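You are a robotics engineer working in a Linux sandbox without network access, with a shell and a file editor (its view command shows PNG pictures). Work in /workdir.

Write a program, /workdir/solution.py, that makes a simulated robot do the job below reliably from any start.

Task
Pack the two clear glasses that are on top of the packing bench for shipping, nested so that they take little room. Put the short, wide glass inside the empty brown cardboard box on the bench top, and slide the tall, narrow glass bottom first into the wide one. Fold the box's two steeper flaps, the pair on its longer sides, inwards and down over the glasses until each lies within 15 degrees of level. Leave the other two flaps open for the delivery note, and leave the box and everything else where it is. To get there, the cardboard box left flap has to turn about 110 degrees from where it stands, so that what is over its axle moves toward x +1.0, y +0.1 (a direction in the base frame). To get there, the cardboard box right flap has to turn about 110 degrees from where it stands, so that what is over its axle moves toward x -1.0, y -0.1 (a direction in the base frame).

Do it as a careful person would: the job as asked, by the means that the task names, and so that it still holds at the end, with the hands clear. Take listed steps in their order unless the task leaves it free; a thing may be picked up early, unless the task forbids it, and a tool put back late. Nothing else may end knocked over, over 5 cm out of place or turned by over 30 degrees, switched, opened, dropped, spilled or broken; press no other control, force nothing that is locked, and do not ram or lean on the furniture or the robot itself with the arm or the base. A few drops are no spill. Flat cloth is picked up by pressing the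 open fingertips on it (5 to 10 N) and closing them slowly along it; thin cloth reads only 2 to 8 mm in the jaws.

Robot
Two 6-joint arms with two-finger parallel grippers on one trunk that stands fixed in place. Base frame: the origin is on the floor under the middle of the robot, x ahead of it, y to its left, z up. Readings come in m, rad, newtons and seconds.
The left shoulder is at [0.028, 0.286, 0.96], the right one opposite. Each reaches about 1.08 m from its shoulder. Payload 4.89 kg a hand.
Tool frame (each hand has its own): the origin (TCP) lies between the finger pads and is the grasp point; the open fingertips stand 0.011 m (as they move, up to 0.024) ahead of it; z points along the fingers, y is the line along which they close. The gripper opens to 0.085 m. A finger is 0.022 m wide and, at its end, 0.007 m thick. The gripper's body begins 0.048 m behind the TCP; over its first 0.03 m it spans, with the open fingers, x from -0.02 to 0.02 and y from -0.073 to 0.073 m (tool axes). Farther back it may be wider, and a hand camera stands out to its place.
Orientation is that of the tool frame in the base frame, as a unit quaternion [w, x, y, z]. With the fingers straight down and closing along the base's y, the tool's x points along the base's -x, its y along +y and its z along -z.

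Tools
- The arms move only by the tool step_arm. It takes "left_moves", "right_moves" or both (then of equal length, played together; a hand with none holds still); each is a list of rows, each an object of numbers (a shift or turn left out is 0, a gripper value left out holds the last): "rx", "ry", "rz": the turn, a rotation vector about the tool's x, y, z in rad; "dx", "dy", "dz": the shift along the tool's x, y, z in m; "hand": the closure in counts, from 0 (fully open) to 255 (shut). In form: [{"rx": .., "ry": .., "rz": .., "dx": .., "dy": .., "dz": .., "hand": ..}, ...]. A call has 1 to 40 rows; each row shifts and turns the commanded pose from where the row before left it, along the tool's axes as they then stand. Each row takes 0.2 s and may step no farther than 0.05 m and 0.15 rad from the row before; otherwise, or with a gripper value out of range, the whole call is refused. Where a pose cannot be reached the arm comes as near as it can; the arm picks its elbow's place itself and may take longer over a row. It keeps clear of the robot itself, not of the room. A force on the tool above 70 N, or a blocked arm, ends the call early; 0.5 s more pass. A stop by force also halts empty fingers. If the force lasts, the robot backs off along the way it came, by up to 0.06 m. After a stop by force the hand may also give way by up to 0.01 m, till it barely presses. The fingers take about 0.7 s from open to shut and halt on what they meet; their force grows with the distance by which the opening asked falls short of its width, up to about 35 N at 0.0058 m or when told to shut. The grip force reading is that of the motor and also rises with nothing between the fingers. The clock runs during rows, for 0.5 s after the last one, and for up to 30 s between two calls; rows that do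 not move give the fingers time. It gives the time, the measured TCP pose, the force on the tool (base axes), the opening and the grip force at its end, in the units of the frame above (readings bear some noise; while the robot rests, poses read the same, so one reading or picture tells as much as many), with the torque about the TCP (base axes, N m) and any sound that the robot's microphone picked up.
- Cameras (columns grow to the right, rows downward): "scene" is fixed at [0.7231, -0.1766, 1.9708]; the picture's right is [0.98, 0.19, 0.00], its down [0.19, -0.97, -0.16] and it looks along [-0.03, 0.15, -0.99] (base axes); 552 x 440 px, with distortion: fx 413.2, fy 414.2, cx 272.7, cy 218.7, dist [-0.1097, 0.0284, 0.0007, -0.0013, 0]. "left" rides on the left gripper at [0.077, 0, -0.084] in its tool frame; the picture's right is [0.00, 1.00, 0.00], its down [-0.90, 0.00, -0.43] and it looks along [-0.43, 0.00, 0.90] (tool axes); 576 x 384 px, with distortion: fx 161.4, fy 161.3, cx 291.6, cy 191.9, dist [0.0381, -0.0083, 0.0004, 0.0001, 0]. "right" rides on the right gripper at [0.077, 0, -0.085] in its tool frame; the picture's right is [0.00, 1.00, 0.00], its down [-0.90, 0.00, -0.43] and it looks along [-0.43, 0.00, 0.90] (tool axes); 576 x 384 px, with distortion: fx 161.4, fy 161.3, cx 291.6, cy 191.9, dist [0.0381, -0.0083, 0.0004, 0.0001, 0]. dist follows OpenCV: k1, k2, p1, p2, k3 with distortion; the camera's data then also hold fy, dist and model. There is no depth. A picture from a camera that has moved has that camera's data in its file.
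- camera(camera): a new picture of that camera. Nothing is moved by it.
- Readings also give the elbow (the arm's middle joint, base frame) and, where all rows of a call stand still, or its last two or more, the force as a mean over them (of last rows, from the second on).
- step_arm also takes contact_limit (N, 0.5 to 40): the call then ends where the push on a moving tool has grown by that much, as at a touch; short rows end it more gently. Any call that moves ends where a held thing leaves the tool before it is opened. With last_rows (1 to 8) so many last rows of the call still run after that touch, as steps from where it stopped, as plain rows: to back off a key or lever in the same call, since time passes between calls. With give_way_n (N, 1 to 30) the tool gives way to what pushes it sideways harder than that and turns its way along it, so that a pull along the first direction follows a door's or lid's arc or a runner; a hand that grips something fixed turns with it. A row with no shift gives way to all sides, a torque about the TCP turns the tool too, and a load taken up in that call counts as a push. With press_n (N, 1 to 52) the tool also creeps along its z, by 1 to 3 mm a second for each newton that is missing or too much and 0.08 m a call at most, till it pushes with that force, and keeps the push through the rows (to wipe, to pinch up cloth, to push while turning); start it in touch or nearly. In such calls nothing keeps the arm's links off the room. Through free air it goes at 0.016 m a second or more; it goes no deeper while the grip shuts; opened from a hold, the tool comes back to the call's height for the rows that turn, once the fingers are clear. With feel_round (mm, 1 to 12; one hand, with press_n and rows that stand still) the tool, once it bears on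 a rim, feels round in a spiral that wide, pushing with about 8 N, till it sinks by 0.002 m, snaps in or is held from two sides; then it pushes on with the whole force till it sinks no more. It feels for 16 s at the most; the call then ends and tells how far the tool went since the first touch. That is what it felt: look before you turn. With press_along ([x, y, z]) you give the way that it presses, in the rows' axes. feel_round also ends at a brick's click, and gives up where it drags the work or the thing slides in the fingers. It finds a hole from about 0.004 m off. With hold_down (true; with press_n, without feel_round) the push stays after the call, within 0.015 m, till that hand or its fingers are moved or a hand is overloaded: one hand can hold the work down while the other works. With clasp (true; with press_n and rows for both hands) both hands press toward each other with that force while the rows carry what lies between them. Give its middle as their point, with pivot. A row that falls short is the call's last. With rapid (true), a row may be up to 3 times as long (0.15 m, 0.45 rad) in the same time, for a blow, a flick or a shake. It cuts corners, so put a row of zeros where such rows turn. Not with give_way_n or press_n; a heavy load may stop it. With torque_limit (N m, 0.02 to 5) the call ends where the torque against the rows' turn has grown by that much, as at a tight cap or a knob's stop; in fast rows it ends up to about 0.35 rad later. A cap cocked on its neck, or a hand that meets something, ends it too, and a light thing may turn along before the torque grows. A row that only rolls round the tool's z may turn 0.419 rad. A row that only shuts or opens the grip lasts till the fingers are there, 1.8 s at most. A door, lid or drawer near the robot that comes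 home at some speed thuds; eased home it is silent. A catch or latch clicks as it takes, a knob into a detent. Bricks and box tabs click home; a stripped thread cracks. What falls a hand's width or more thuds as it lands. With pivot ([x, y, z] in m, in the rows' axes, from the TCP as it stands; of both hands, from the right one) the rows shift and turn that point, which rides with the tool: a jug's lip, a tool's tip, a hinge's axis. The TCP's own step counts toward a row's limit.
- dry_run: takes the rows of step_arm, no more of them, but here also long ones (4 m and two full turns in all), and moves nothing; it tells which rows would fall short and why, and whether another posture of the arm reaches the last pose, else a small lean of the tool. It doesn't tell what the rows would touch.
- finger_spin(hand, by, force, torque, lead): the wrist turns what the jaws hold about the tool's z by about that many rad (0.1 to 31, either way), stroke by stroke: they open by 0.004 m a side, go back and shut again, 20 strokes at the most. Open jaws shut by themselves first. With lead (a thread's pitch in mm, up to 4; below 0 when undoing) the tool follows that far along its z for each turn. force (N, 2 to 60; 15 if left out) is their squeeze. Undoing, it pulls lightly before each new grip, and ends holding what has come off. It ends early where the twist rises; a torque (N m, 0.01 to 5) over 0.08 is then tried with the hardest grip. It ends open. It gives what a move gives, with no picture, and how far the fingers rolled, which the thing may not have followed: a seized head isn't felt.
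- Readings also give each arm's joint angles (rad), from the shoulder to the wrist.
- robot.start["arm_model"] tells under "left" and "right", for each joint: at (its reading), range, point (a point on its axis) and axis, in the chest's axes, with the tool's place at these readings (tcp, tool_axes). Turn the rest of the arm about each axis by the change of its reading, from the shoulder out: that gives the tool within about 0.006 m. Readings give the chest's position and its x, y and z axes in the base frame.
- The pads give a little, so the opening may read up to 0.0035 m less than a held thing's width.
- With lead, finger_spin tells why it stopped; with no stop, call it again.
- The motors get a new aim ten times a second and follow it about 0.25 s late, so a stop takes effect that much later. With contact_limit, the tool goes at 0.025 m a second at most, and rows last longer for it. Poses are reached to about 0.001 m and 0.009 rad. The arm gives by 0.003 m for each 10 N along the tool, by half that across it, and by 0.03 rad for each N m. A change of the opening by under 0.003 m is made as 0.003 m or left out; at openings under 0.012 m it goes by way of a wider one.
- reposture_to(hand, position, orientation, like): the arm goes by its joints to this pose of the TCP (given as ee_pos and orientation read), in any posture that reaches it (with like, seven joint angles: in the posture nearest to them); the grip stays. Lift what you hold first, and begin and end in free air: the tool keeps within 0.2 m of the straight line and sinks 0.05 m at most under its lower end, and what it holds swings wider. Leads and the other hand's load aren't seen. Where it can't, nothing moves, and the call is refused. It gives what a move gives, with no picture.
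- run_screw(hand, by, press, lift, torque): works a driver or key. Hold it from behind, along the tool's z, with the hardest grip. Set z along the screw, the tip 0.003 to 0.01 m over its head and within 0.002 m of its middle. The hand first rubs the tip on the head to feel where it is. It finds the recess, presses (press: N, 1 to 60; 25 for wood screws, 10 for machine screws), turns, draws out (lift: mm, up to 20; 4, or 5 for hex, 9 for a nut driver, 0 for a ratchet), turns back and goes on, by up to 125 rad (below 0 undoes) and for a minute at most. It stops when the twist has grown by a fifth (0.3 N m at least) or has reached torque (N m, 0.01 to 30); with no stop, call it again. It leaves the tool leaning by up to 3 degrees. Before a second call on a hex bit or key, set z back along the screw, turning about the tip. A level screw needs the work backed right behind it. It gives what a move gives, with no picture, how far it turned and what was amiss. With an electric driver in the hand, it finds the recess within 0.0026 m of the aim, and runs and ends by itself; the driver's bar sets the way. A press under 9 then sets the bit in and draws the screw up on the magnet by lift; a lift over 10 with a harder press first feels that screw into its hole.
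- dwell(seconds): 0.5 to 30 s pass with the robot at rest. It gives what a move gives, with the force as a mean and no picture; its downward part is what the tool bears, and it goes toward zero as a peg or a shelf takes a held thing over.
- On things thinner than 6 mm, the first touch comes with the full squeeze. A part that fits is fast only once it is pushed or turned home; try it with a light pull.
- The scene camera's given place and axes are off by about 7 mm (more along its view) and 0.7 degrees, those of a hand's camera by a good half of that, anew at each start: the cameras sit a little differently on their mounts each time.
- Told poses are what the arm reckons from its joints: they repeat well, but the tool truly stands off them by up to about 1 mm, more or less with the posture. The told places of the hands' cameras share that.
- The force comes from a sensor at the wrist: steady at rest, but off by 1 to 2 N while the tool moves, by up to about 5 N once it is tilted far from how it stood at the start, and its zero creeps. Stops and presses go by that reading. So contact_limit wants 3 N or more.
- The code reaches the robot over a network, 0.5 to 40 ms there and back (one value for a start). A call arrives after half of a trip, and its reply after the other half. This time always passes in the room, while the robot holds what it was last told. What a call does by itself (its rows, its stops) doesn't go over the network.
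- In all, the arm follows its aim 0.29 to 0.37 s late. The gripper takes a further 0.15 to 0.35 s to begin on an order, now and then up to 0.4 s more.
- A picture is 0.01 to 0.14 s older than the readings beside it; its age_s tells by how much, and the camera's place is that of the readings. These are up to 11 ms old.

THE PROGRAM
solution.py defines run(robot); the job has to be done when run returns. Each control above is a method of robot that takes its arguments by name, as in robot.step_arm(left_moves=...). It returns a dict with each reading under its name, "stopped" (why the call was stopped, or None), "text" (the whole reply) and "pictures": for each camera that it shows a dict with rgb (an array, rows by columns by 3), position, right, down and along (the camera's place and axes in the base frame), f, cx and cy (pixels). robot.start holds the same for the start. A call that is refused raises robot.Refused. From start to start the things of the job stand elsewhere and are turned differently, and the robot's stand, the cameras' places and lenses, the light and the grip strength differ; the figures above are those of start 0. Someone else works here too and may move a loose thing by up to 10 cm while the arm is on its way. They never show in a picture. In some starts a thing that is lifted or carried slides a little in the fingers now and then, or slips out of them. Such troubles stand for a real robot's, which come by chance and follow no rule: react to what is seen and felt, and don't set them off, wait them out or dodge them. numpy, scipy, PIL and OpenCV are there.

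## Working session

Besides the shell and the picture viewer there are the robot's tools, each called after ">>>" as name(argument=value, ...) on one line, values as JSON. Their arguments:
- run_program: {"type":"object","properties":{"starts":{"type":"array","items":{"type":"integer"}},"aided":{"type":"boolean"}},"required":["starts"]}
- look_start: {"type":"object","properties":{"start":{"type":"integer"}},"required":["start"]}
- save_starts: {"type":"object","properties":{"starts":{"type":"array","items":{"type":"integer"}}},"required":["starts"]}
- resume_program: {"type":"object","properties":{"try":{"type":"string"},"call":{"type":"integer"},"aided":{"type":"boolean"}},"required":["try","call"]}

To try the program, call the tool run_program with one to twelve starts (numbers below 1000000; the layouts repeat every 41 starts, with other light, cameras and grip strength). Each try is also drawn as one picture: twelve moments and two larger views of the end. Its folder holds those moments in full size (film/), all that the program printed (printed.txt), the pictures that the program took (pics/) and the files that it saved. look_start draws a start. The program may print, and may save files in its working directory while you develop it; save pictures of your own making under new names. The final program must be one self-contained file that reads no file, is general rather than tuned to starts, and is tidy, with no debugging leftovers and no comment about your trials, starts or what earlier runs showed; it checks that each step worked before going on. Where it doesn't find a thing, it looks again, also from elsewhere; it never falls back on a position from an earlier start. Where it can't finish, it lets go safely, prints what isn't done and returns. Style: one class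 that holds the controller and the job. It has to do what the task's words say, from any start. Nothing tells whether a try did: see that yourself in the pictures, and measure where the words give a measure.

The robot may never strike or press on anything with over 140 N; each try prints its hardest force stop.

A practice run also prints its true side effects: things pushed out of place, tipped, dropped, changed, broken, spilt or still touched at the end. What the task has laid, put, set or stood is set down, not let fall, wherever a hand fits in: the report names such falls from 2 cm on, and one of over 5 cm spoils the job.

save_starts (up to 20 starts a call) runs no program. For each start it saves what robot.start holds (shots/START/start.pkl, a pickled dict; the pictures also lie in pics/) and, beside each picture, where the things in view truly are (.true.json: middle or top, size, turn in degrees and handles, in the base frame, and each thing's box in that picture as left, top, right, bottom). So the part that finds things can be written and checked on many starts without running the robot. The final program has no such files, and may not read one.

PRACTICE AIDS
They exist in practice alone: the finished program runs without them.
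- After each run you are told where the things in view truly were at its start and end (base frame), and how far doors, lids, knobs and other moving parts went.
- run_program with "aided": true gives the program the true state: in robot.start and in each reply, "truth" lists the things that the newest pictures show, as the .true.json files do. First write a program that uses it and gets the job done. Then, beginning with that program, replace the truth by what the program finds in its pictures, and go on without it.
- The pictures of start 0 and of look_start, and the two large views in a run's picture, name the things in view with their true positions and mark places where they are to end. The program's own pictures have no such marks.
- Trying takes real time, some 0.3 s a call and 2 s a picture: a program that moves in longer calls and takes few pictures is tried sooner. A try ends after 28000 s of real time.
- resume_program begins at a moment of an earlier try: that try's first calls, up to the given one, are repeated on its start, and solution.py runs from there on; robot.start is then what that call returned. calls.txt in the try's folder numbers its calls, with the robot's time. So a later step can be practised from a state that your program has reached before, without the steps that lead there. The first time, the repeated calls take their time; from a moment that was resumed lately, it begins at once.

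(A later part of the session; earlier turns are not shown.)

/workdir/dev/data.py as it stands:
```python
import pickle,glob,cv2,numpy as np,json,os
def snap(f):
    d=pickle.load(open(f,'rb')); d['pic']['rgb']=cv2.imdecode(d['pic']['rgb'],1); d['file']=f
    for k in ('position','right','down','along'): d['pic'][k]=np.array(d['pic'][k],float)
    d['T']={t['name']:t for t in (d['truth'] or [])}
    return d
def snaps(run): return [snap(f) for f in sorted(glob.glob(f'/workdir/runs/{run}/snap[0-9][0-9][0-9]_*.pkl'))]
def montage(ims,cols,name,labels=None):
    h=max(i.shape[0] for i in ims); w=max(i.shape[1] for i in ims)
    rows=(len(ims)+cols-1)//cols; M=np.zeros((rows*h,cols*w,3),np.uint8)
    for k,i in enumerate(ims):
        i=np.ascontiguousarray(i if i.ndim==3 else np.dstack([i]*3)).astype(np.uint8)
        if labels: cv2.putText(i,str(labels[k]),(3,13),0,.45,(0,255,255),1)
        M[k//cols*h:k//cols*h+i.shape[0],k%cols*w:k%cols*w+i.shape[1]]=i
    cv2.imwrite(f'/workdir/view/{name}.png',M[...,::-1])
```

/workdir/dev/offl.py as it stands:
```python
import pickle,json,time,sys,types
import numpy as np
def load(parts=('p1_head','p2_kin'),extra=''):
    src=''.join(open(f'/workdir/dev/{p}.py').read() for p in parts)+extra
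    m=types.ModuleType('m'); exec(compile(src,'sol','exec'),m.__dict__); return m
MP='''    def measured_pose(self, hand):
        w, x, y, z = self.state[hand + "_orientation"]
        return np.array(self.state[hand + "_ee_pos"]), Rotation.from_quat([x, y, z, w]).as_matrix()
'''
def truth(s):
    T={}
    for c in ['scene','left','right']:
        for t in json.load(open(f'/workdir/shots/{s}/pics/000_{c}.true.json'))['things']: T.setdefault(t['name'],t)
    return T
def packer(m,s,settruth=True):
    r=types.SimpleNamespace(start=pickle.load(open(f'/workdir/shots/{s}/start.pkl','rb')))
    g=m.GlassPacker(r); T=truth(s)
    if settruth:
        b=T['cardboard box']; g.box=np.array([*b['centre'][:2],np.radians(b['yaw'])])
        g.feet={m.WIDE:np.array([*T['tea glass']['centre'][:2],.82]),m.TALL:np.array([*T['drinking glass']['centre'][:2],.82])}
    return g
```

View /workdir/view/m.png

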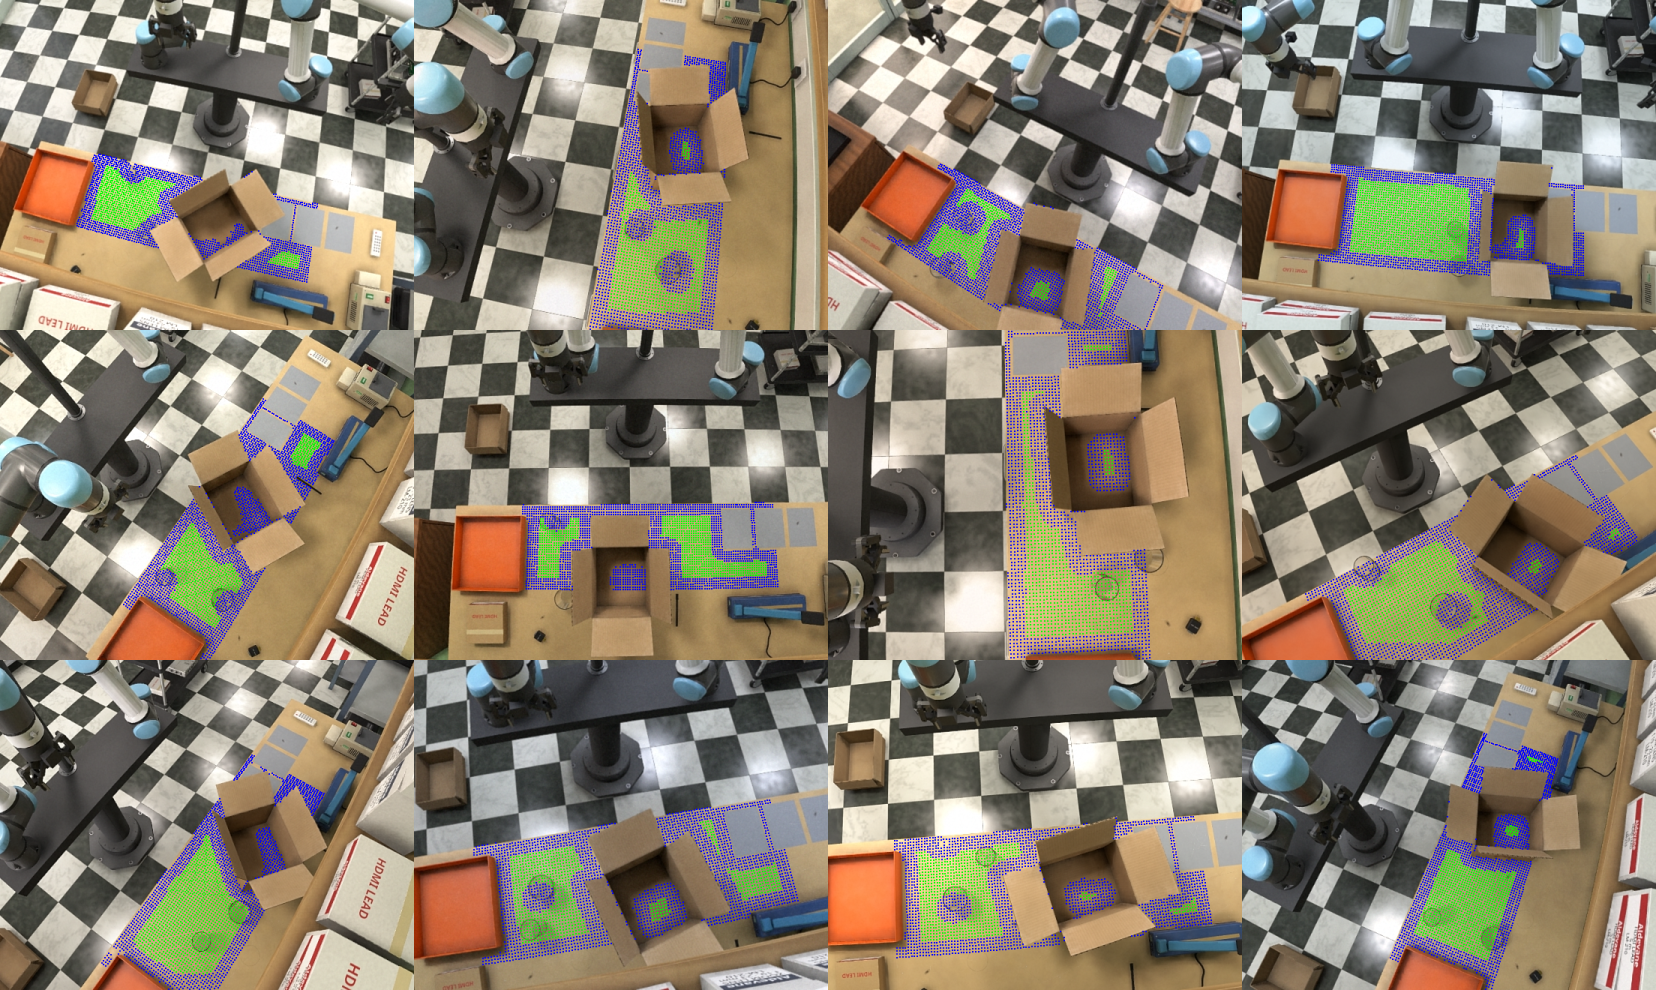

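```bash
cd /workdir/dev; ls; wc -l p*.py v0.py; cat p1_head.py p2_kin.py
```

```text
a.txt
b.txt
base.py
cal0.pkl
cal1.pkl
data.py
e1.py
e2.py
h0.pkl
h1.pkl
offl.py
p1_head.py
p2_kin.py
p3_move.py
p4_stub.py
p5_job.py
p6_dbg.py
study.py
study2.py
t1.py
t2.py
t3.py
t4.py
t5.py
t6.py
v0.py
v1.py
v2.py
v2b.py
v3.py
v4.py
v5.py
v6.py
v7.py
v8.py
v9.py
   85 p1_head.py
  363 p2_kin.py
   96 p3_move.py
   59 p4_stub.py
  136 p5_job.py
    8 p6_dbg.py
   76 v0.py
  823 total
"""Pack two glasses, nested, into the cardboard box and fold its two steep flaps."""

from collections import namedtuple

import cv2
import numpy as np
from scipy import ndimage
from scipy.spatial.transform import Rotation

UP = np.array([0.0, 0.0, 1.0])
HANDS = ("right", "left")

# The right arm (the left one is its mirror image); lengths in m, joints in rad.
ARM_BASE = np.array([0.06, -0.42, 0.96])
UPPER_ARM, FOREARM, WRIST_OFFSET, WRIST_LINK, TOOL_LENGTH = 0.425, 0.392, 0.134, 0.1, 0.242
MIRROR = {"right": np.array([1.0, 1.0, 1.0]), "left": np.array([1.0, -1.0, 1.0])}
JOINT_LOW = np.array([-1.3, -1.0, 0.0, 0.0, 0.3, -3.05])
JOINT_HIGH = np.array([1.3, 1.9, 2.6, 4.2, 2.84, 3.05])
PARKED = np.array([-0.85, -0.35, 1.6, 1.25, 1.57, 0.0])
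OPEN_GAP = 0.085
PAD_BALLS = 14

# The room.
BENCH_TOP, CLUTTER_TOP, WALL_X = 0.82, 0.91, 1.2
SHELF_CORNER = (0.97, 1.40)  # x and z of its lower front edge
BENCH_TOOLS_CORNER = (0.93, 0.42, 1.07)  # they stand beyond this x and y, up to this z

# The box: u runs across the hinges of the steep flaps, v along them.
HALF_U, HALF_V, BOX_TOP, BOX_FLOOR, FLAP_LENGTH = 0.102, 0.122, 0.993, 0.824, 0.122
STEEP, SHALLOW, FOLDED, FOLDED_ENOUGH = np.radians([25.0, 60.0, -87.0, -79.0])
SIDES = (-1, 1)

Glass = namedtuple("Glass", "name radius rim height pad_depth")
WIDE = Glass("short wide glass", 0.0395, 0.0384, 0.092, 0.015)
TALL = Glass("tall narrow glass", 0.0320, 0.0299, 0.118, 0.013)
NESTED_RISE = 0.012

# How a glass sits in the hand: the fingers' tilt when it is upright, and its foot in tool axes.
Grip = namedtuple("Grip", "glass tilt foot")
TILTS = np.radians(np.arange(-10, 56, 5))
HEADINGS = np.radians(np.arange(-180, 180, 7.5))
HOVER = 0.048
AMPLE, ROOMY, TIGHT = 0.024, 0.016, 0.003


def unit(vectors):
    return vectors / np.linalg.norm(vectors, axis=-1, keepdims=True)


def dot(a, b):
    return (a * b).sum(-1)


def vec(*parts):
    return np.stack(np.broadcast_arrays(*parts), -1)


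def turned(rotations, vectors):
    return np.einsum("...ij,...j->...i", rotations, vectors)


def beyond(*excesses):
    """Distance to a block, from how far a point lies outside it along each axis."""
    return np.sqrt(sum(np.maximum(excess, 0) ** 2 for excess in excesses))


def grid(*axes):
    return np.stack(np.meshgrid(*axes, indexing="ij"), -1).reshape(-1, len(axes))


class GlassPacker:
    """Controller and job: sees the bench, plans both arms round the box, and packs it."""

    def __init__(self, robot):
        self.robot = robot
        self.state = robot.start
        self.random = np.random.default_rng(0)
        self.aim = {hand: self.measured_pose(hand) for hand in HANDS}
        self.mount = {}
        self.scene_shift = np.zeros(3)
        self.box = None
        self.flaps = {side: STEEP for side in SIDES}
        self.feet = {}
        self.held = None

    # ---------------------------------------------------------------- kinematics

    @staticmethod
    def tool_axes(heading, tilt):
        """Fingers down, closing level, tilted towards the heading, where the camera sits."""
        x = vec(np.cos(tilt) * np.cos(heading), np.cos(tilt) * np.sin(heading), np.sin(tilt))
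        z = vec(np.sin(tilt) * np.cos(heading), np.sin(tilt) * np.sin(heading), -np.cos(tilt))
        return np.stack([x, np.cross(z, x), z], -1)

    @staticmethod
    def inverse(hand, position, axes):
        """Joint angles for tool poses, and the reach that is left over."""
        mirror = MIRROR[hand]
        x, z = axes[..., 0] * mirror, axes[..., 2] * mirror
        wrist = position * mirror - TOOL_LENGTH * z - ARM_BASE
        offset = np.minimum(WRIST_OFFSET / np.hypot(wrist[..., 0], wrist[..., 1]), 1)
        pan = np.arctan2(wrist[..., 1], wrist[..., 0]) - np.arcsin(offset)
        ahead, aside = vec(np.cos(pan), np.sin(pan), 0), vec(-np.sin(pan), np.cos(pan), 0)
        link = unit(np.cross(z, aside))
        end = wrist - WRIST_LINK * link
        out, up = dot(end, ahead), end[..., 2]
        span = np.hypot(out, up)
        bend = (span ** 2 - UPPER_ARM ** 2 - FOREARM ** 2) / (2 * UPPER_ARM * FOREARM)
        elbow = np.arccos(np.clip(bend, -1, 1))
        lift = np.arctan2(out, up) - np.arctan2(FOREARM * np.sin(elbow),
                                                UPPER_ARM + FOREARM * np.cos(elbow))
        pitch = lift + elbow + np.arctan2(link[..., 2], dot(link, ahead))
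        swing = np.arccos(np.clip(dot(z, aside), -1, 1))
        roll = np.arctan2(dot(x, np.cross(link, z)), -dot(x, link))
        return vec(pan, lift, elbow, pitch, swing, roll), UPPER_ARM + FOREARM - span

    @staticmethod
    def forward(hand, joints):
        """Tool position and axes, and points along the forearm and the wrist."""
        pan = joints[..., 0]
        lift, elbow, pitch, swing, roll = (joints[..., k, None] for k in range(1, 6))
        ahead, aside = vec(np.cos(pan), np.sin(pan), 0), vec(-np.sin(pan), np.cos(pan), 0)
        knee = ARM_BASE + 0.007 * aside + UPPER_ARM * (np.sin(lift) * ahead + np.cos(lift) * UP)
        end = knee + FOREARM * (np.sin(lift + elbow) * ahead + np.cos(lift + elbow) * UP)
        corner = end + (WRIST_OFFSET - 0.007) * aside
        link = np.cos(lift + elbow - pitch) * ahead - np.sin(lift + elbow - pitch) * UP
        z = np.cos(swing) * aside + np.sin(swing) * np.cross(aside, link)
        x = np.sin(roll) * np.cross(link, z) - np.cos(roll) * link
        position = corner + WRIST_LINK * link + TOOL_LENGTH * z
        points = ([knee + (end - knee) * share for share in (0.4, 0.55, 0.7, 0.8, 0.9)]
                  + [end + aside * step for step in (-0.018, 0.015, 0.05, 0.085)]
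                  + [corner + link * step for step in (-0.018, 0.015, 0.045, 0.075)])
        mirror = MIRROR[hand]
        x, z = x * mirror, z * mirror
        return position * mirror, np.stack([x, np.cross(z, x), z], -1), np.stack(points, -2) * mirror

    @staticmethod
    def fingertip(gap):
        """How far the fingertips stand ahead of the TCP at this opening."""
        return np.sqrt(0.057 ** 2 - (gap / 2 - 0.0057) ** 2) - 0.0325

    def grip_at(self, glass, tilt):
        """The grip that takes a glass just under its rim with the middle of the pads."""
        up = np.array([np.sin(tilt), 0, -np.cos(tilt)])
        pad = np.array([0, 0, self.fingertip(2 * glass.radius) - 0.017])
        return Grip(glass, tilt, pad - (glass.height - glass.pad_depth) * up)

    def grip_pose(self, grip, foot, heading):
        """The tool pose at which a gripped glass stands upright on this point."""
        axes = self.tool_axes(heading, grip.tilt)
        return foot - turned(axes, grip.foot), axes

    # ---------------------------------------------------------------- clearance

    def tool_balls(self, gap, grip=None):
        """Balls (x, y, z, radius in tool axes) that fill the hand and its load, pads first."""
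        y, tip, shut = gap / 2, self.fingertip(gap), 1 - gap / OPEN_GAP
        if gap == 0:
            balls = [(x, 0, tip - back, 0.0078) for x in (-0.004, 0.004)
                     for back in np.linspace(0.007, 0.034, PAD_BALLS // 2)]
        else:
            balls = [(x, side * (y + 0.004), tip - back, 0.007) for side in SIDES
                     for x in (-0.005, 0.005) for back in (0.006, 0.019)]
        for side in SIDES:
            balls += [(0, side * (y + 0.007), tip - 0.036, 0.012),
                      (0, side * (y + 0.015), tip - 0.05, 0.017),
                      (0, side * (y / 2 + 0.041 - 0.002 * shut), -0.062 + 0.018 * shut, 0.013),
                      (0, side * (0.058 - 0.006 * shut), -0.084 + 0.021 * shut, 0.014),
                      (0, side * (y / 2 + 0.01), tip / 2 - 0.06, 0.021),
                      (0, side * 0.026, -0.085, 0.024)]
        balls += [(0, 0, -0.09, 0.033), (0.08, -0.008, -0.096, 0.025), (0.08, 0.008, -0.096, 0.025),
                  (0.052, 0, -0.115, 0.018)]
        balls += [(0, 0, z, 0.04) for z in (-0.12, -0.15, -0.18, -0.21, -0.24, -0.262)]
        if grip is not None:
            radius, height = grip.glass.radius, grip.glass.height
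            up = np.array([np.sin(grip.tilt), 0, -np.cos(grip.tilt)])
            across = np.array([np.cos(grip.tilt), 0, np.sin(grip.tilt)])
            balls += [(*(grip.foot + up * rise), radius)
                      for rise in np.linspace(radius, height - radius / 2, 4)]
            for angle in np.arange(10) * np.pi / 5:
                out = (radius - 0.009) * (np.cos(angle) * across + [0, np.sin(angle), 0])
                balls.append((*(grip.foot + out + 0.008 * up), 0.009))
        return np.array(balls)

    def arm_balls(self, hand, joints, balls):
        """Centres and radii of the balls of hand, wrist and forearm at these joint angles."""
        position, axes, points = self.forward(hand, joints)
        tool = position[..., None, :] + balls[:, :3] @ np.swapaxes(axes, -1, -2)
        radii = np.r_[balls[:, 3], np.full(points.shape[-2], 0.041)]
        return np.concatenate([tool, points], -2).astype(np.float32), radii.astype(np.float32)

    @staticmethod
    def box_axes(box):
        yaw = box[..., 2]
        return vec(np.cos(yaw), np.sin(yaw), 0), vec(-np.sin(yaw), np.cos(yaw), 0)

    def box_coordinates(self, points):
        x, y = points[..., 0] - float(self.box[0]), points[..., 1] - float(self.box[1])
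        cos, sin = float(np.cos(self.box[2])), float(np.sin(self.box[2]))
        return x * cos + y * sin, y * cos - x * sin, points[..., 2] - BOX_TOP

    @staticmethod
    def board_distance(out, along, rise, angle, length, half_width):
        """Distance to a board that leans outward by an angle from a hinge at the origin."""
        sin, cos = np.sin(angle, dtype=np.float32), np.cos(angle, dtype=np.float32)
        return beyond(np.abs(out * sin + rise * cos - length / 2) - length / 2,
                      np.abs(along) - half_width, np.abs(out * cos - rise * sin) - 0.002)

    def flap_distance(self, points, side, angle):
        u, v, rise = self.box_coordinates(points)
        return self.board_distance(side * u - HALF_U, v, rise, angle, FLAP_LENGTH, HALF_V)

    def room_distance(self, points, ignore=()):
        """Distance from points to the box, the standing glasses and the room."""
        x, y, z = points[..., 0], points[..., 1], points[..., 2]
        tools_x, tools_y, tools_z = BENCH_TOOLS_CORNER
        distances = [WALL_X - x, beyond(SHELF_CORNER[0] - x, SHELF_CORNER[1] - z),
                     beyond(tools_x - x, tools_y - y, z - tools_z)]
        if self.box is not None:
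            u, v, rise = self.box_coordinates(points)
            out_u, out_v, wall = np.abs(u) - HALF_U, np.abs(v) - HALF_V, BOX_TOP - BENCH_TOP
            distances += [self.board_distance(out_u, v, rise, np.pi, wall, HALF_V),
                          self.board_distance(out_v, u, rise, np.pi, wall, HALF_U),
                          self.board_distance(out_v, u, rise - 0.004, SHALLOW, FLAP_LENGTH, HALF_U)]
            distances += [self.flap_distance(points, side, angle)
                          for side, angle in self.flaps.items() if side not in ignore]
        for glass, foot in self.feet.items():
            if glass not in ignore:
                foot_x, foot_y, foot_z = map(float, foot)
                distances.append(beyond(np.hypot(x - foot_x, y - foot_y) - glass.radius,
                                        z - foot_z - glass.height))
        return np.minimum.reduce(distances)

    @staticmethod
    def joint_margin(joints, spare=np.inf):
        """Room to the joints' limits and to the end of the reach, scaled to weigh as metres."""
        room = np.minimum(joints - JOINT_LOW, JOINT_HIGH - joints).min(-1)
        return np.minimum(0.25 * (room - 0.03), 3 * (spare - 0.002))

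    def clearance(self, hand, joints, balls, ignore=()):
        centres, radii = self.arm_balls(hand, joints, balls)
        return (self.room_distance(centres, ignore) - radii).min(-1)

    # ---------------------------------------------------------------- planning

    def search(self, cost, seeds, spread, rounds=12, count=200, keep=10, shrink=0.75):
        """Minimise a vectorised cost by varying the best candidates ever more finely."""
        pool, costs = seeds, cost(seeds)
        for step in range(rounds):
            best = np.argsort(costs)[:keep]
            pool, costs = pool[best], costs[best]
            noise = self.random.standard_normal((count, pool.shape[1]))
            noise *= self.random.uniform(0.2, 1, (count, 1)) * spread * shrink ** step
            trials = pool[self.random.integers(len(pool), size=count)] + noise
            pool, costs = np.vstack([pool, trials]), np.r_[costs, cost(trials)]
        return pool[costs.argmin()], costs.min()

    def stances(self, hand, grips, feet, rise=HOVER):
        """For each foot point and grip: the best margin of a vertical stroke, and its heading."""
        margins = np.empty((len(feet), len(grips), len(HEADINGS)))
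        for index, grip in enumerate(grips):
            position, axes = self.grip_pose(grip, feet[:, None], HEADINGS)
            ignore = (TALL, WIDE) if rise > HOVER else (grip.glass,)
            balls = self.tool_balls(OPEN_GAP, grip)
            margin = np.full(position.shape[:2], np.inf)
            for height in np.linspace(rise, 0, 3):
                joints, spare = self.inverse(hand, position + height * UP, axes)
                margin = np.minimum(margin, self.joint_margin(joints, spare))
                live = margin > 0
                margin[live] = np.minimum(margin[live],
                                          self.clearance(hand, joints[live], balls, ignore))
            margins[:, index] = self.capped(margin) - 0.004 * abs(grip.tilt - 0.25)
        return margins.max(-1), HEADINGS[margins.argmax(-1)]

    @staticmethod
    def capped(margin):
        return np.minimum(margin, AMPLE + 0.1 * (margin - AMPLE))

    def route(self, hand, goal, gap, effort=1):
        """Dense joint angles from the present aim to a goal and their clearances, or None."""
        start = self.inverse(hand, *self.aim[hand])[0]
        balls = self.tool_balls(gap, self.held)
        ends, radii = self.arm_balls(hand, np.array([start, goal]), balls)
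        end_low = (ends[..., 2] - radii).min(-1)
        end_place = self.forward(hand, np.array([start, goal]))[0][:, :2]

        def spread_out(vias, steps):
            vias = vias.reshape(len(vias), -1, 6)
            knots = np.concatenate([np.tile(start, (len(vias), 1, 1)), vias,
                                    np.tile(goal, (len(vias), 1, 1))], 1)
            at = np.linspace(0, knots.shape[1] - 1, steps * (knots.shape[1] - 1) + 1)
            weights = np.maximum(1 - np.abs(at[:, None] - np.arange(knots.shape[1])), 0)
            return weights @ knots

        def assess(paths):
            position, axes, _ = self.forward(hand, paths)
            centres, radii = self.arm_balls(hand, paths, balls)
            clear = (self.room_distance(centres) - radii).min(-1)
            away = np.linalg.norm(position[..., None, :2] - end_place, axis=-1)
            floor = np.minimum(CLUTTER_TOP, (end_low - 0.035 + away).min(-1))
            clear = np.minimum(clear, (centres[..., 2] - radii).min(-1) - floor)
            return np.minimum(clear, self.joint_margin(paths) + 0.01), position, axes

        def cost(vias):
            paths = spread_out(vias, 10)
            clear, position, axes = assess(paths)
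            strides = np.linalg.norm(np.diff(position, axis=1), axis=-1)
            worry = (np.maximum(0.045 - clear, 0) / 0.03) ** 4
            worry += 20 * np.maximum(0.2 - paths[..., 2], 0) / 0.2
            if self.held is not None:
                up = turned(axes, vec(np.sin(self.held.tilt), 0, -np.cos(self.held.tilt)))
                worry += 20 * np.maximum(0.93 - up[..., 2], 0)
            length = np.linalg.norm(np.diff(paths, axis=1), axis=-1).sum(-1)
            return (((strides + 0.004) * (worry[:, 1:] + worry[:, :-1])).sum(-1)
                    + 3 * (strides ** 2).sum(-1) + 0.03 * length)

        spread = np.tile([0.1, 0.12, 0.2, 0.2, 0.15, 0.3], 3)
        for attempt in range(3 * effort):
            count = 300 * (attempt + 1)
            shares = np.sort(self.random.uniform(-0.4, 1.4, (count, 3, 1)).clip(0, 1), 1)
            raised = self.random.uniform(0, 0.55, (count, 3, 1)) * [0, -1, 0, -0.6, 0, 0]
            drawn_in = self.random.uniform(0, 0.5, (count, 3, 1)) * [0, -0.5, 1, 0.5, 0, 0]
            seeds = (start + shares * (goal - start) + raised + drawn_in).reshape(count, -1)
            seeds[0] = np.linspace(start, goal, 5)[1:-1].ravel()
            vias, _ = self.search(cost, seeds, spread, rounds=16 + 6 * attempt, count=110,
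                                  keep=6, shrink=0.91)
            path = spread_out(vias[None], 60)[0]
            clear = assess(path[None])[0][0]
            wanted = min(clear[0] - 0.004, clear[-1] - 0.004, ROOMY if attempt == 0 else 2 * TIGHT)
            if clear.min() >= wanted:
                return path, clear
        return None

    def box_spots(self):
        """Foot points on the floor of the box, and how far each is from its middle."""
        u, v = grid(np.linspace(-0.048, 0.048, 13), np.linspace(-0.066, 0.066, 17)).T
        across, along = self.box_axes(self.box)
        feet = [*self.box[:2], BOX_FLOOR] + u[:, None] * across + v[:, None] * along
        return feet, np.hypot(u, v)

    def targets(self, hand, grips):
        """Where the gripped glass can be put in the box: feet, margins and headings."""
        if grips[0].glass is TALL:
            feet = self.feet[WIDE][None] + NESTED_RISE * UP
            return (feet, *self.stances(hand, grips, feet, self.nesting_rise()))
        feet, off_centre = self.box_spots()
        margins, headings = self.stances(hand, grips, feet)
        live = margins.max(-1) > max(0, margins.max() - 0.015)
        nesting = np.zeros(len(feet))
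        nesting[live] = self.stances(hand, [self.grip_at(TALL, tilt) for tilt in TILTS[2:10]],
                                     feet[live] + NESTED_RISE * UP, self.nesting_rise())[0].max(-1)
        margins = np.minimum(margins, nesting[:, None] + 0.003) - 0.03 * off_centre[:, None]
        return feet, margins, headings

    @staticmethod
    def nesting_rise():
        return WIDE.height - NESTED_RISE + 0.018

    def plan_transfer(self, glass):
        """Hand, grip and heading to take a glass with, and whether to set it down on the way."""
        grips = [self.grip_at(glass, tilt) for tilt in TILTS]
        picks = {hand: self.stances(hand, grips, self.feet[glass][None]) for hand in HANDS}
        puts = {hand: self.targets(hand, grips)[1].max(0) for hand in HANDS}
        values = np.array([np.minimum(picks[hand][0][0], puts[hand]) for hand in HANDS])
        relay = False
        if values.max() < min(ROOMY, max(put.max() for put in puts.values()) - 0.004):
            _, onward, stances = self.relay_spots(glass, puts)
            relayed = np.array([np.minimum(picks[hand][0][0] + 0.008,
                                           np.minimum(stances[hand], onward[:, None]).max(0))
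                                + 0.1 * np.minimum(picks[hand][0][0], AMPLE) for hand in HANDS])
            if relayed.max() > values.max() + 0.006:
                values, relay = relayed, True
        which, tilt = np.unravel_index(values.argmax(), values.shape)
        margins, headings = picks[HANDS[which]]
        print('DBG transfer', glass.name, HANDS[which], 'tilt', np.degrees(TILTS[tilt]).round(), 'value', values.max().round(4), 'pick', margins[0, tilt].round(4), 'relay', relay)
        if min(values.max(), margins[0, tilt]) < 0:
            raise RuntimeError(f"no hand has room to move the {glass.name}")
        return HANDS[which], grips[tilt], headings[0, tilt], relay

    def relay_spots(self, glass, puts=None):
        """Free spots on the bench, how well the glass gets from each into the box, and stances."""
        grips = [self.grip_at(glass, tilt) for tilt in TILTS]
        puts = puts or {hand: self.targets(hand, grips)[1].max(0) for hand in HANDS}
        spots = self.free_spots()
        stances = {hand: self.stances(hand, grips, spots)[0] for hand in HANDS}
        onward = np.max([np.minimum(stances[hand], puts[hand]).max(-1) for hand in HANDS], 0)
        return spots, onward, stances

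    def fold_poses(self, side, shapes, angles):
        """Tool poses that keep the shut fingers on a flap's outer face as it passes the angles.

        A shape holds three knots: the fingertip's place along and from the hinge, the
        fingers' lean towards x and y, and the camera's heading.
        """
        at = 2 * (angles[0] - angles) / (angles[0] - angles[-1])
        weights = np.maximum(1 - np.abs(at[:, None] - np.arange(3)), 0)
        along, reach, lean_x, lean_y, heading = np.moveaxis(weights @ shapes.reshape(-1, 3, 5), -1, 0)
        lean = Rotation.from_rotvec(vec(lean_y, -lean_x, 0).reshape(-1, 3)).as_matrix()
        axes = lean.reshape(*along.shape, 3, 3) @ self.tool_axes(heading, 0.0)
        across, hinge = self.box_axes(self.box)
        sin, cos = np.sin(angles)[:, None], np.cos(angles)[:, None]
        radial, normal = side * sin * across + cos * UP, side * cos * across - sin * UP
        tip = np.array([0, 0, self.fingertip(0) - 0.007])
        pads = self.tool_balls(0)[:PAD_BALLS]
        offsets = (pads[:, :3] - tip) @ np.swapaxes(axes, -1, -2)
        off_edge = beyond(reach[..., None] + dot(offsets, radial[:, None]) - FLAP_LENGTH,
                          np.abs(along[..., None] + offsets @ hinge) - HALF_V)
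        stand_off = np.sqrt(np.maximum(pads[:, 3] ** 2 - off_edge ** 2, 0)) - dot(offsets, normal[:, None])
        stand_off = np.where(off_edge < pads[:, 3], stand_off, 0).max(-1) + 0.002
        contact = ([*self.box[:2], BOX_TOP] + side * HALF_U * across + along[..., None] * hinge
                   + reach[..., None] * radial + stand_off[..., None] * normal)
        inset = np.minimum(np.minimum(FLAP_LENGTH - reach, HALF_V - np.abs(along)), reach - 0.05)
        return contact - turned(axes, tip), axes, inset, dot(axes[..., 2], normal)

    def plan_fold(self, hand, side):
        """The best stroke of this hand for folding a flap: its margin, positions and axes."""
        first = self.flaps[side] + np.radians(8)
        angles = np.linspace(first, FOLDED, 13)
        balls = self.tool_balls(0)
        folded = [-side] if self.flaps[-side] < FOLDED_ENOUGH else []
        allowance = np.where(np.arange(len(balls) + 13) < PAD_BALLS + 12, 0.014, 0.004)

        def margins(shapes):
            position, axes, inset, hooking = self.fold_poses(side, shapes, angles)
            joints, spare = self.inverse(hand, position, axes)
            centres, radii = self.arm_balls(hand, joints, balls)
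            own = np.minimum.reduce([self.flap_distance(centres, side, angles[:, None])]
                                    + [self.flap_distance(centres, other, FOLDED) for other in folded])
            own += allowance - radii
            jump = np.abs(np.diff(joints, axis=1, prepend=joints[:, :1])).max(-1)
            return np.minimum.reduce([(self.room_distance(centres, (side, *folded)) - radii).min(-1),
                                      own[..., PAD_BALLS:].min(-1), inset, 0.06 * (0.9 - hooking),
                                      self.joint_margin(joints, spare), 0.1 * (0.6 - jump)])

        def cost(shapes):
            margin = self.capped(margins(shapes))
            turning = np.abs(np.diff(shapes.reshape(-1, 3, 5)[..., 2:], axis=1)).sum((1, 2))
            leaning = np.abs(shapes.reshape(-1, 3, 5)[..., 2:4]).mean((1, 2))
            return -margin.min(-1) - 0.3 * margin.mean(-1) + 0.0005 * turning + 0.001 * leaning

        knots = self.random.uniform([-0.11, 0.08, -0.3, -0.9, -np.pi], [0.11, 0.11, 1.0, 0.9, np.pi],
                                    (1500, 5))
        seeds = np.tile(knots, 3) * np.r_[np.ones(5), 0.8, 1, 0.8, 0.8, 1, 0.6, 0.9, 0.7, 0.6, 1]
        shape, _ = self.search(cost, seeds, np.tile([0.02, 0.008, 0.15, 0.15, 0.3], 3),
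                               rounds=30, count=150, keep=12, shrink=0.93)
        position, axes, _, _ = self.fold_poses(side, shape[None], np.linspace(first, FOLDED, 39))
        return margins(shape[None]).min(), position[0], axes[0]
```

```bash
cd /workdir/dev; cat p3_move.py p4_stub.py p5_job.py p6_dbg.py
```

```text
    # ---------------------------------------------------------------- motion

    def measured_pose(self, hand):
        w, x, y, z = self.state[hand + "_orientation"]
        return np.array(self.state[hand + "_ee_pos"]), Rotation.from_quat([x, y, z, w]).as_matrix()

    def gap(self, hand):
        gap = self.state[hand + "_finger_gap"]
        return 0 if gap < 0.005 else min(gap, OPEN_GAP)

    def send(self, hand, poses, **options):
        """Step through the poses, one row each; False if the robot stopped on the way."""
        for first in range(0, len(poses), 40):
            position, axes = self.aim[hand]
            rows = []
            for next_position, next_axes in poses[first:first + 40]:
                step = (*(next_position - position) @ axes,
                        *Rotation.from_matrix(axes.T @ next_axes).as_rotvec())
                rows.append(dict(zip(("dx", "dy", "dz", "rx", "ry", "rz"), map(float, step))))
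                position, axes = next_position, next_axes
            self.state = self.robot.step_arm(**{hand + "_moves": rows}, **options)
            read_position, read_axes = self.measured_pose(hand)
            shift, turn = read_position - position, Rotation.from_matrix(axes.T @ read_axes).as_rotvec()
            astray = np.linalg.norm(shift) > 0.005 or np.linalg.norm(turn) > 0.03
            print('DBG   send', hand, len(rows), 't', self.state['t'], (shift * 1e3).round(1), (turn * 1e3).round(1), self.state[hand + '_ft_force'], self.state[hand + '_finger_gap'], (self.state['stopped'] or '')[:110], [l for l in self.state['text'].split('\n') if 'sound' in l or 'heard' in l or 'short' in l])
            # Readings are noisy, so the aim only leans towards them unless the arm fell behind.
            position = position + shift * (1 if astray or self.state["stopped"] else 0.3)
            turn *= 1 if np.linalg.norm(turn) > 0.012 else 0.2
            self.aim[hand] = position, axes @ Rotation.from_rotvec(turn).as_matrix()
            if astray or self.state["stopped"]:
                return False
        return True

    def slide(self, hand, goal, step=0.01, **options):
        """Move the tool along a straight line without turning it."""
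        position, axes = self.aim[hand]
        count = int(np.linalg.norm(goal - position) / step) + 1
        return self.send(hand, [(point, axes) for point in np.linspace(position, goal, count + 1)[1:]],
                         **options)

    def rise(self, hand, height):
        """Lift the tool straight up, as far as the arm reaches."""
        position, axes = self.aim[hand]
        goals = position + np.linspace(0, height, 12)[:, None] * UP
        reachable = self.inverse(hand, goals, axes)[1] > 0.002
        return self.slide(hand, goals[max(reachable.sum() - 1, 0)])

    def follow(self, hand, path, clear):
        """Follow dense joint angles, the more slowly the nearer things are."""
        positions, axes, _ = self.forward(hand, path)
        pace = np.clip(0.6 * clear[1:], 0.01, 0.03 if self.held else 0.04)
        turns = Rotation.from_matrix(np.swapaxes(axes[:-1], 1, 2) @ axes[1:]).magnitude()
        rows = np.r_[0, np.cumsum(np.maximum.reduce(
            [np.linalg.norm(np.diff(positions, axis=0), axis=1) / pace, turns / 0.11,
             np.abs(np.diff(path, axis=0)).max(1) / 0.12]) + 1e-9)]
        marks = np.linspace(0, rows[-1], int(rows[-1]) + 2)[1:]
        joints = vec(*(np.interp(marks, rows, angles) for angles in path.T))
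        return self.send(hand, list(zip(*self.forward(hand, joints)[:2])))

    def travel(self, hand, goal, look_before=None):
        """Go to joint angles round all obstacles; False if that didn't come off.

        With look_before, pause that far from the goal and go on only if nothing has moved.
        """
        found = self.route(hand, goal, self.gap(hand))
        if found is None:
            print('DBG no route')
            return False
        path, clear = found
        print('DBG  route', hand, 'clear', (clear[[0, clear.argmin(), -1]] * 1e3).round(1))
        if look_before is not None:
            positions = self.forward(hand, path)[0]
            far = np.flatnonzero(np.linalg.norm(positions - positions[-1], axis=1) > look_before)
            pause = far[-1] if len(far) else 0
            if pause > 0 and not self.follow(hand, path[:pause + 1], clear[:pause + 1]):
                return False
            if self.glance(hand):
                return False
            path, clear = path[pause:], clear[pause:]
        return self.follow(hand, path, clear)

    def set_fingers(self, hand, closure):
        self.state = self.robot.step_arm(**{hand + "_moves": [{"hand": closure}]})

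    def park(self, hand):
        """Swing an arm out to its side, clear of the other arm and of the scene camera's view."""
        for _ in range(3):
            joints = self.inverse(hand, *self.aim[hand])[0]
            if np.abs(joints - PARKED)[:5].max() < 0.05:
                return
            self.travel(hand, np.r_[PARKED[:5], np.clip(joints[5], -2.6, 2.6)])
        raise RuntimeError(f"the {hand} arm finds no way back to its side")

    def make_way(self, hand):
        self.park(HANDS[hand == HANDS[0]])

    # ---------------------------------------------------------------- stub sight

    def picture(self, name):
        import pickle
        reply = self.robot.camera(camera=name)
        self.count = getattr(self, 'count', 0) + 1
        pic = dict(reply['pictures'][name]); pic['rgb'] = cv2.imencode('.png', pic['rgb'])[1]
        pickle.dump(dict(name=name, pic=pic, truth=reply.get('truth'), state={k: v for k, v in self.state.items() if k != 'pictures'}, aim=self.aim,
                         held=None if self.held is None else (self.held.glass.name, self.held.tilt, self.held.foot), tag=self.tag), open(f'snap{self.count:03d}_{name}.pkl', 'wb'))
        self.truth = reply['truth']
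        return reply['pictures'][name]

    def read_truth(self):
        moved = False
        for t in self.truth:
            if t['name'] == 'cardboard box':
                box = np.array([*t['centre'][:2], np.radians(t['yaw'])])
                if self.box is not None and np.linalg.norm(box[:2] - self.box[:2]) > .005: moved = True; print('DBG box moved', self.box, box)
                self.box = box
            for side, n in ((-1, 'left'), (1, 'right')):
                if t['name'] == f'cardboard box {n} flap':
                    self.flaps[side] = np.radians(t['now'])
            for glass, n in ((WIDE, 'tea glass'), (TALL, 'drinking glass')):
                if t['name'] == n:
                    if self.held is not None and self.held.glass is glass:
                        p, R = self.aim[self.hand]; up = R @ [np.sin(self.held.tilt), 0, -np.cos(self.held.tilt)]
                        d = np.array(t['centre']) - (p + R @ self.held.foot + up * glass.height / 2)
                        print('DBG   held off', (d * 1e3).round(1), 'tilt', t['tilt'], np.degrees(np.arccos(min(1, up[2]))).round(1))
                        continue
                    foot = np.array([*t['centre'][:2], t['foot_top_z'][0]])
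                    if t['tilt'] > 5: print('DBG TILTED', t)
                    if glass in self.feet and np.linalg.norm(foot - self.feet[glass]) > .005: moved = True; print('DBG glass moved', n, self.feet[glass], foot)
                    self.feet[glass] = foot
        return moved

    def glance(self, hand, tag='glance'):
        self.hand = hand; self.tag = tag
        self.picture(hand); moved = self.read_truth()
        if tag == 'glance':
            self.picture('scene'); moved |= self.read_truth()
        return moved

    def survey(self):
        self.tag = 'survey'
        self.make_way('right')
        self.picture('scene'); self.read_truth()
        goal = self.inverse('right', np.array([0.68, self.box[1] - 0.2, 1.2]), self.tool_axes(0.9, 0.65))[0]
        self.travel('right', goal)
        self.glance('right', 'survey')
        if not hasattr(self, 'again'):
            self.again = True
            goal = self.inverse('right', np.array([0.8, min(self.box[1] - 0.42, -0.25), 1.12]), self.tool_axes(1.3, 0.35))[0]
            self.travel('right', goal)
            self.glance('right', 'survey2')

    def free_spots(self):
        spots = grid(np.arange(0.68, 0.9, 0.025), np.arange(-0.36, 0.0, 0.025), [BENCH_TOP])
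        return spots[self.room_distance(spots + 0.05 * UP) > 0.06]

    # ---------------------------------------------------------------- the job

    def holds(self, hand, glass):
        return abs(self.state[hand + "_finger_gap"] - 2 * glass.radius) < 0.006

    def is_packed(self, glass):
        if glass not in self.feet:
            return False
        u, v, _ = self.box_coordinates(self.feet[glass])
        inside = abs(u) < HALF_U and abs(v) < HALF_V
        if glass is WIDE:
            return inside
        return inside and np.linalg.norm((self.feet[TALL] - self.feet[WIDE])[:2]) < 0.012

    def pick(self, hand, grip, heading):
        """Take a standing glass and lift it a little; False if it has to be tried afresh."""
        glass = grip.glass
        self.make_way(hand)
        position, axes = self.grip_pose(grip, self.feet[glass], heading)
        if not self.travel(hand, self.inverse(hand, position + HOVER * UP, axes)[0], 0.11):
            return False
        if self.glance(hand, 'hover'):
            return False
        position, axes = self.grip_pose(grip, self.feet[glass], heading)
        self.send(hand, [(position + HOVER * UP, axes)])
        if self.slide(hand, position, 0.005, contact_limit=4):
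            self.set_fingers(hand, 255)
            if self.holds(hand, glass):
                self.held = grip
                del self.feet[glass]
                self.glance(hand, 'gripped')
                self.rise(hand, HOVER)
                return True
            self.set_fingers(hand, 0)
        self.rise(hand, HOVER)
        return False

    def destination(self, hand, relay):
        """Foot point and heading for the held glass, in the box or else on the bench."""
        if not relay:
            feet, margins, headings = self.targets(hand, [self.held])
            if margins.max() > 0:
                print('DBG  destination', margins.max().round(4), np.round(self.box_coordinates(feet[margins.argmax()]), 3))
                return feet[margins.argmax()], headings[margins.argmax(), 0]
        spots, onward, _ = self.relay_spots(self.held.glass)
        margins, headings = self.stances(hand, [self.held], spots)
        way = np.linalg.norm(spots - self.aim[hand][0], axis=1)
        best = (np.minimum(margins[:, 0], onward) - 0.005 * way).argmax()
        print('DBG  relay spot', spots[best], margins[best].round(4), onward[best].round(4))
        return spots[best], headings[best, 0]

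    def put(self, hand, relay):
        """Carry the held glass to its place and set it down there."""
        glass = self.held.glass
        for _ in range(5):
            if not self.holds(hand, glass):
                print('DBG LOST')
                self.held = None
                self.set_fingers(hand, 0)
                self.glance(hand)
                return
            foot, heading = self.destination(hand, relay)
            nesting = foot[2] > BOX_FLOOR + 0.005
            position, axes = self.grip_pose(self.held, foot, heading)
            above = position + (self.nesting_rise() if nesting else HOVER) * UP
            pause = 0.1 if foot[2] < BOX_FLOOR else 0.16 if nesting else 0.22
            if not self.travel(hand, self.inverse(hand, above, axes)[0], pause):
                continue
            if self.glance(hand, 'above'):
                continue
            if self.slide(hand, position + 0.015 * UP, 0.005, contact_limit=4):
                self.slide(hand, position - 0.012 * UP, 0.002, contact_limit=4)
            height = self.aim[hand][0][2] - position[2]
            print('DBG  touch at', height)
            if not self.holds(hand, glass):
                continue
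            if height > 0.02:
                self.slide(hand, above)
                continue
            self.set_fingers(hand, 0)
            self.held = None
            self.feet[glass] = foot
            self.rise(hand, HOVER)
            self.glance(hand, 'released')
            return
        raise RuntimeError(f"the {glass.name} couldn't be set down")

    def pack(self, glass):
        for _ in range(10):
            if glass not in self.feet:
                self.survey()
            if self.is_packed(glass):
                return
            hand, grip, heading, relay = self.plan_transfer(glass)
            if self.pick(hand, grip, heading):
                self.put(hand, relay)
        raise RuntimeError(f"the {glass.name} isn't in its place")

    def fold(self, side):
        for _ in range(4):
            if self.flaps[side] < FOLDED_ENOUGH:
                return
            plans = {hand: self.plan_fold(hand, side) for hand in HANDS}
            out = {hand: self.inverse(hand, *self.aim[hand])[0][0] > PARKED[0] + 0.05 for hand in HANDS}
            hand = max(HANDS, key=lambda each: min(plans[each][0], 0.02) + 0.002 * out[each])
            margin, positions, axes = plans[hand]
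            print('DBG fold', side, hand, {h: round(p[0], 4) for h, p in plans.items()})
            self.make_way(hand)
            if self.gap(hand) > 0:
                self.set_fingers(hand, 255)
            if not self.travel(hand, self.inverse(hand, positions[0], axes[0])[0], 0.1):
                continue
            self.follow(hand, self.inverse(hand, positions, axes)[0], np.zeros(len(positions)))
            self.flaps[side] = FOLDED
            self.rise(hand, 0.05)
            self.glance(hand)
            print('DBG flaps', {k: np.degrees(v).round(1) for k, v in self.flaps.items()})
        raise RuntimeError("a steep flap doesn't lie level")

    def run(self):
        try:
            self.survey()
            for glass in (WIDE, TALL):
                self.pack(glass)
            for side in sorted(SIDES, key=lambda each: each * np.cos(self.box[2])):
                self.fold(side)
            for hand in HANDS:
                self.park(hand)
            self.tag = 'end'; self.picture('scene')
            print('DONE')
        except (RuntimeError, self.robot.Refused) as trouble:
            print("Not done:", trouble)


def run(robot):
    GlassPacker(robot).run()


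import builtins, time as _time
_log = open('log.txt', 'w')
def print(*a, **k):
    builtins.print(*a, **k, file=_log, flush=True)
    if not str(a[0]).startswith('DBG') or any(w in str(a[0]) for w in ('LOST', 'TILTED', 'moved', 'no route')):
        builtins.print(str(' '.join(map(str, a)))[:140])
```

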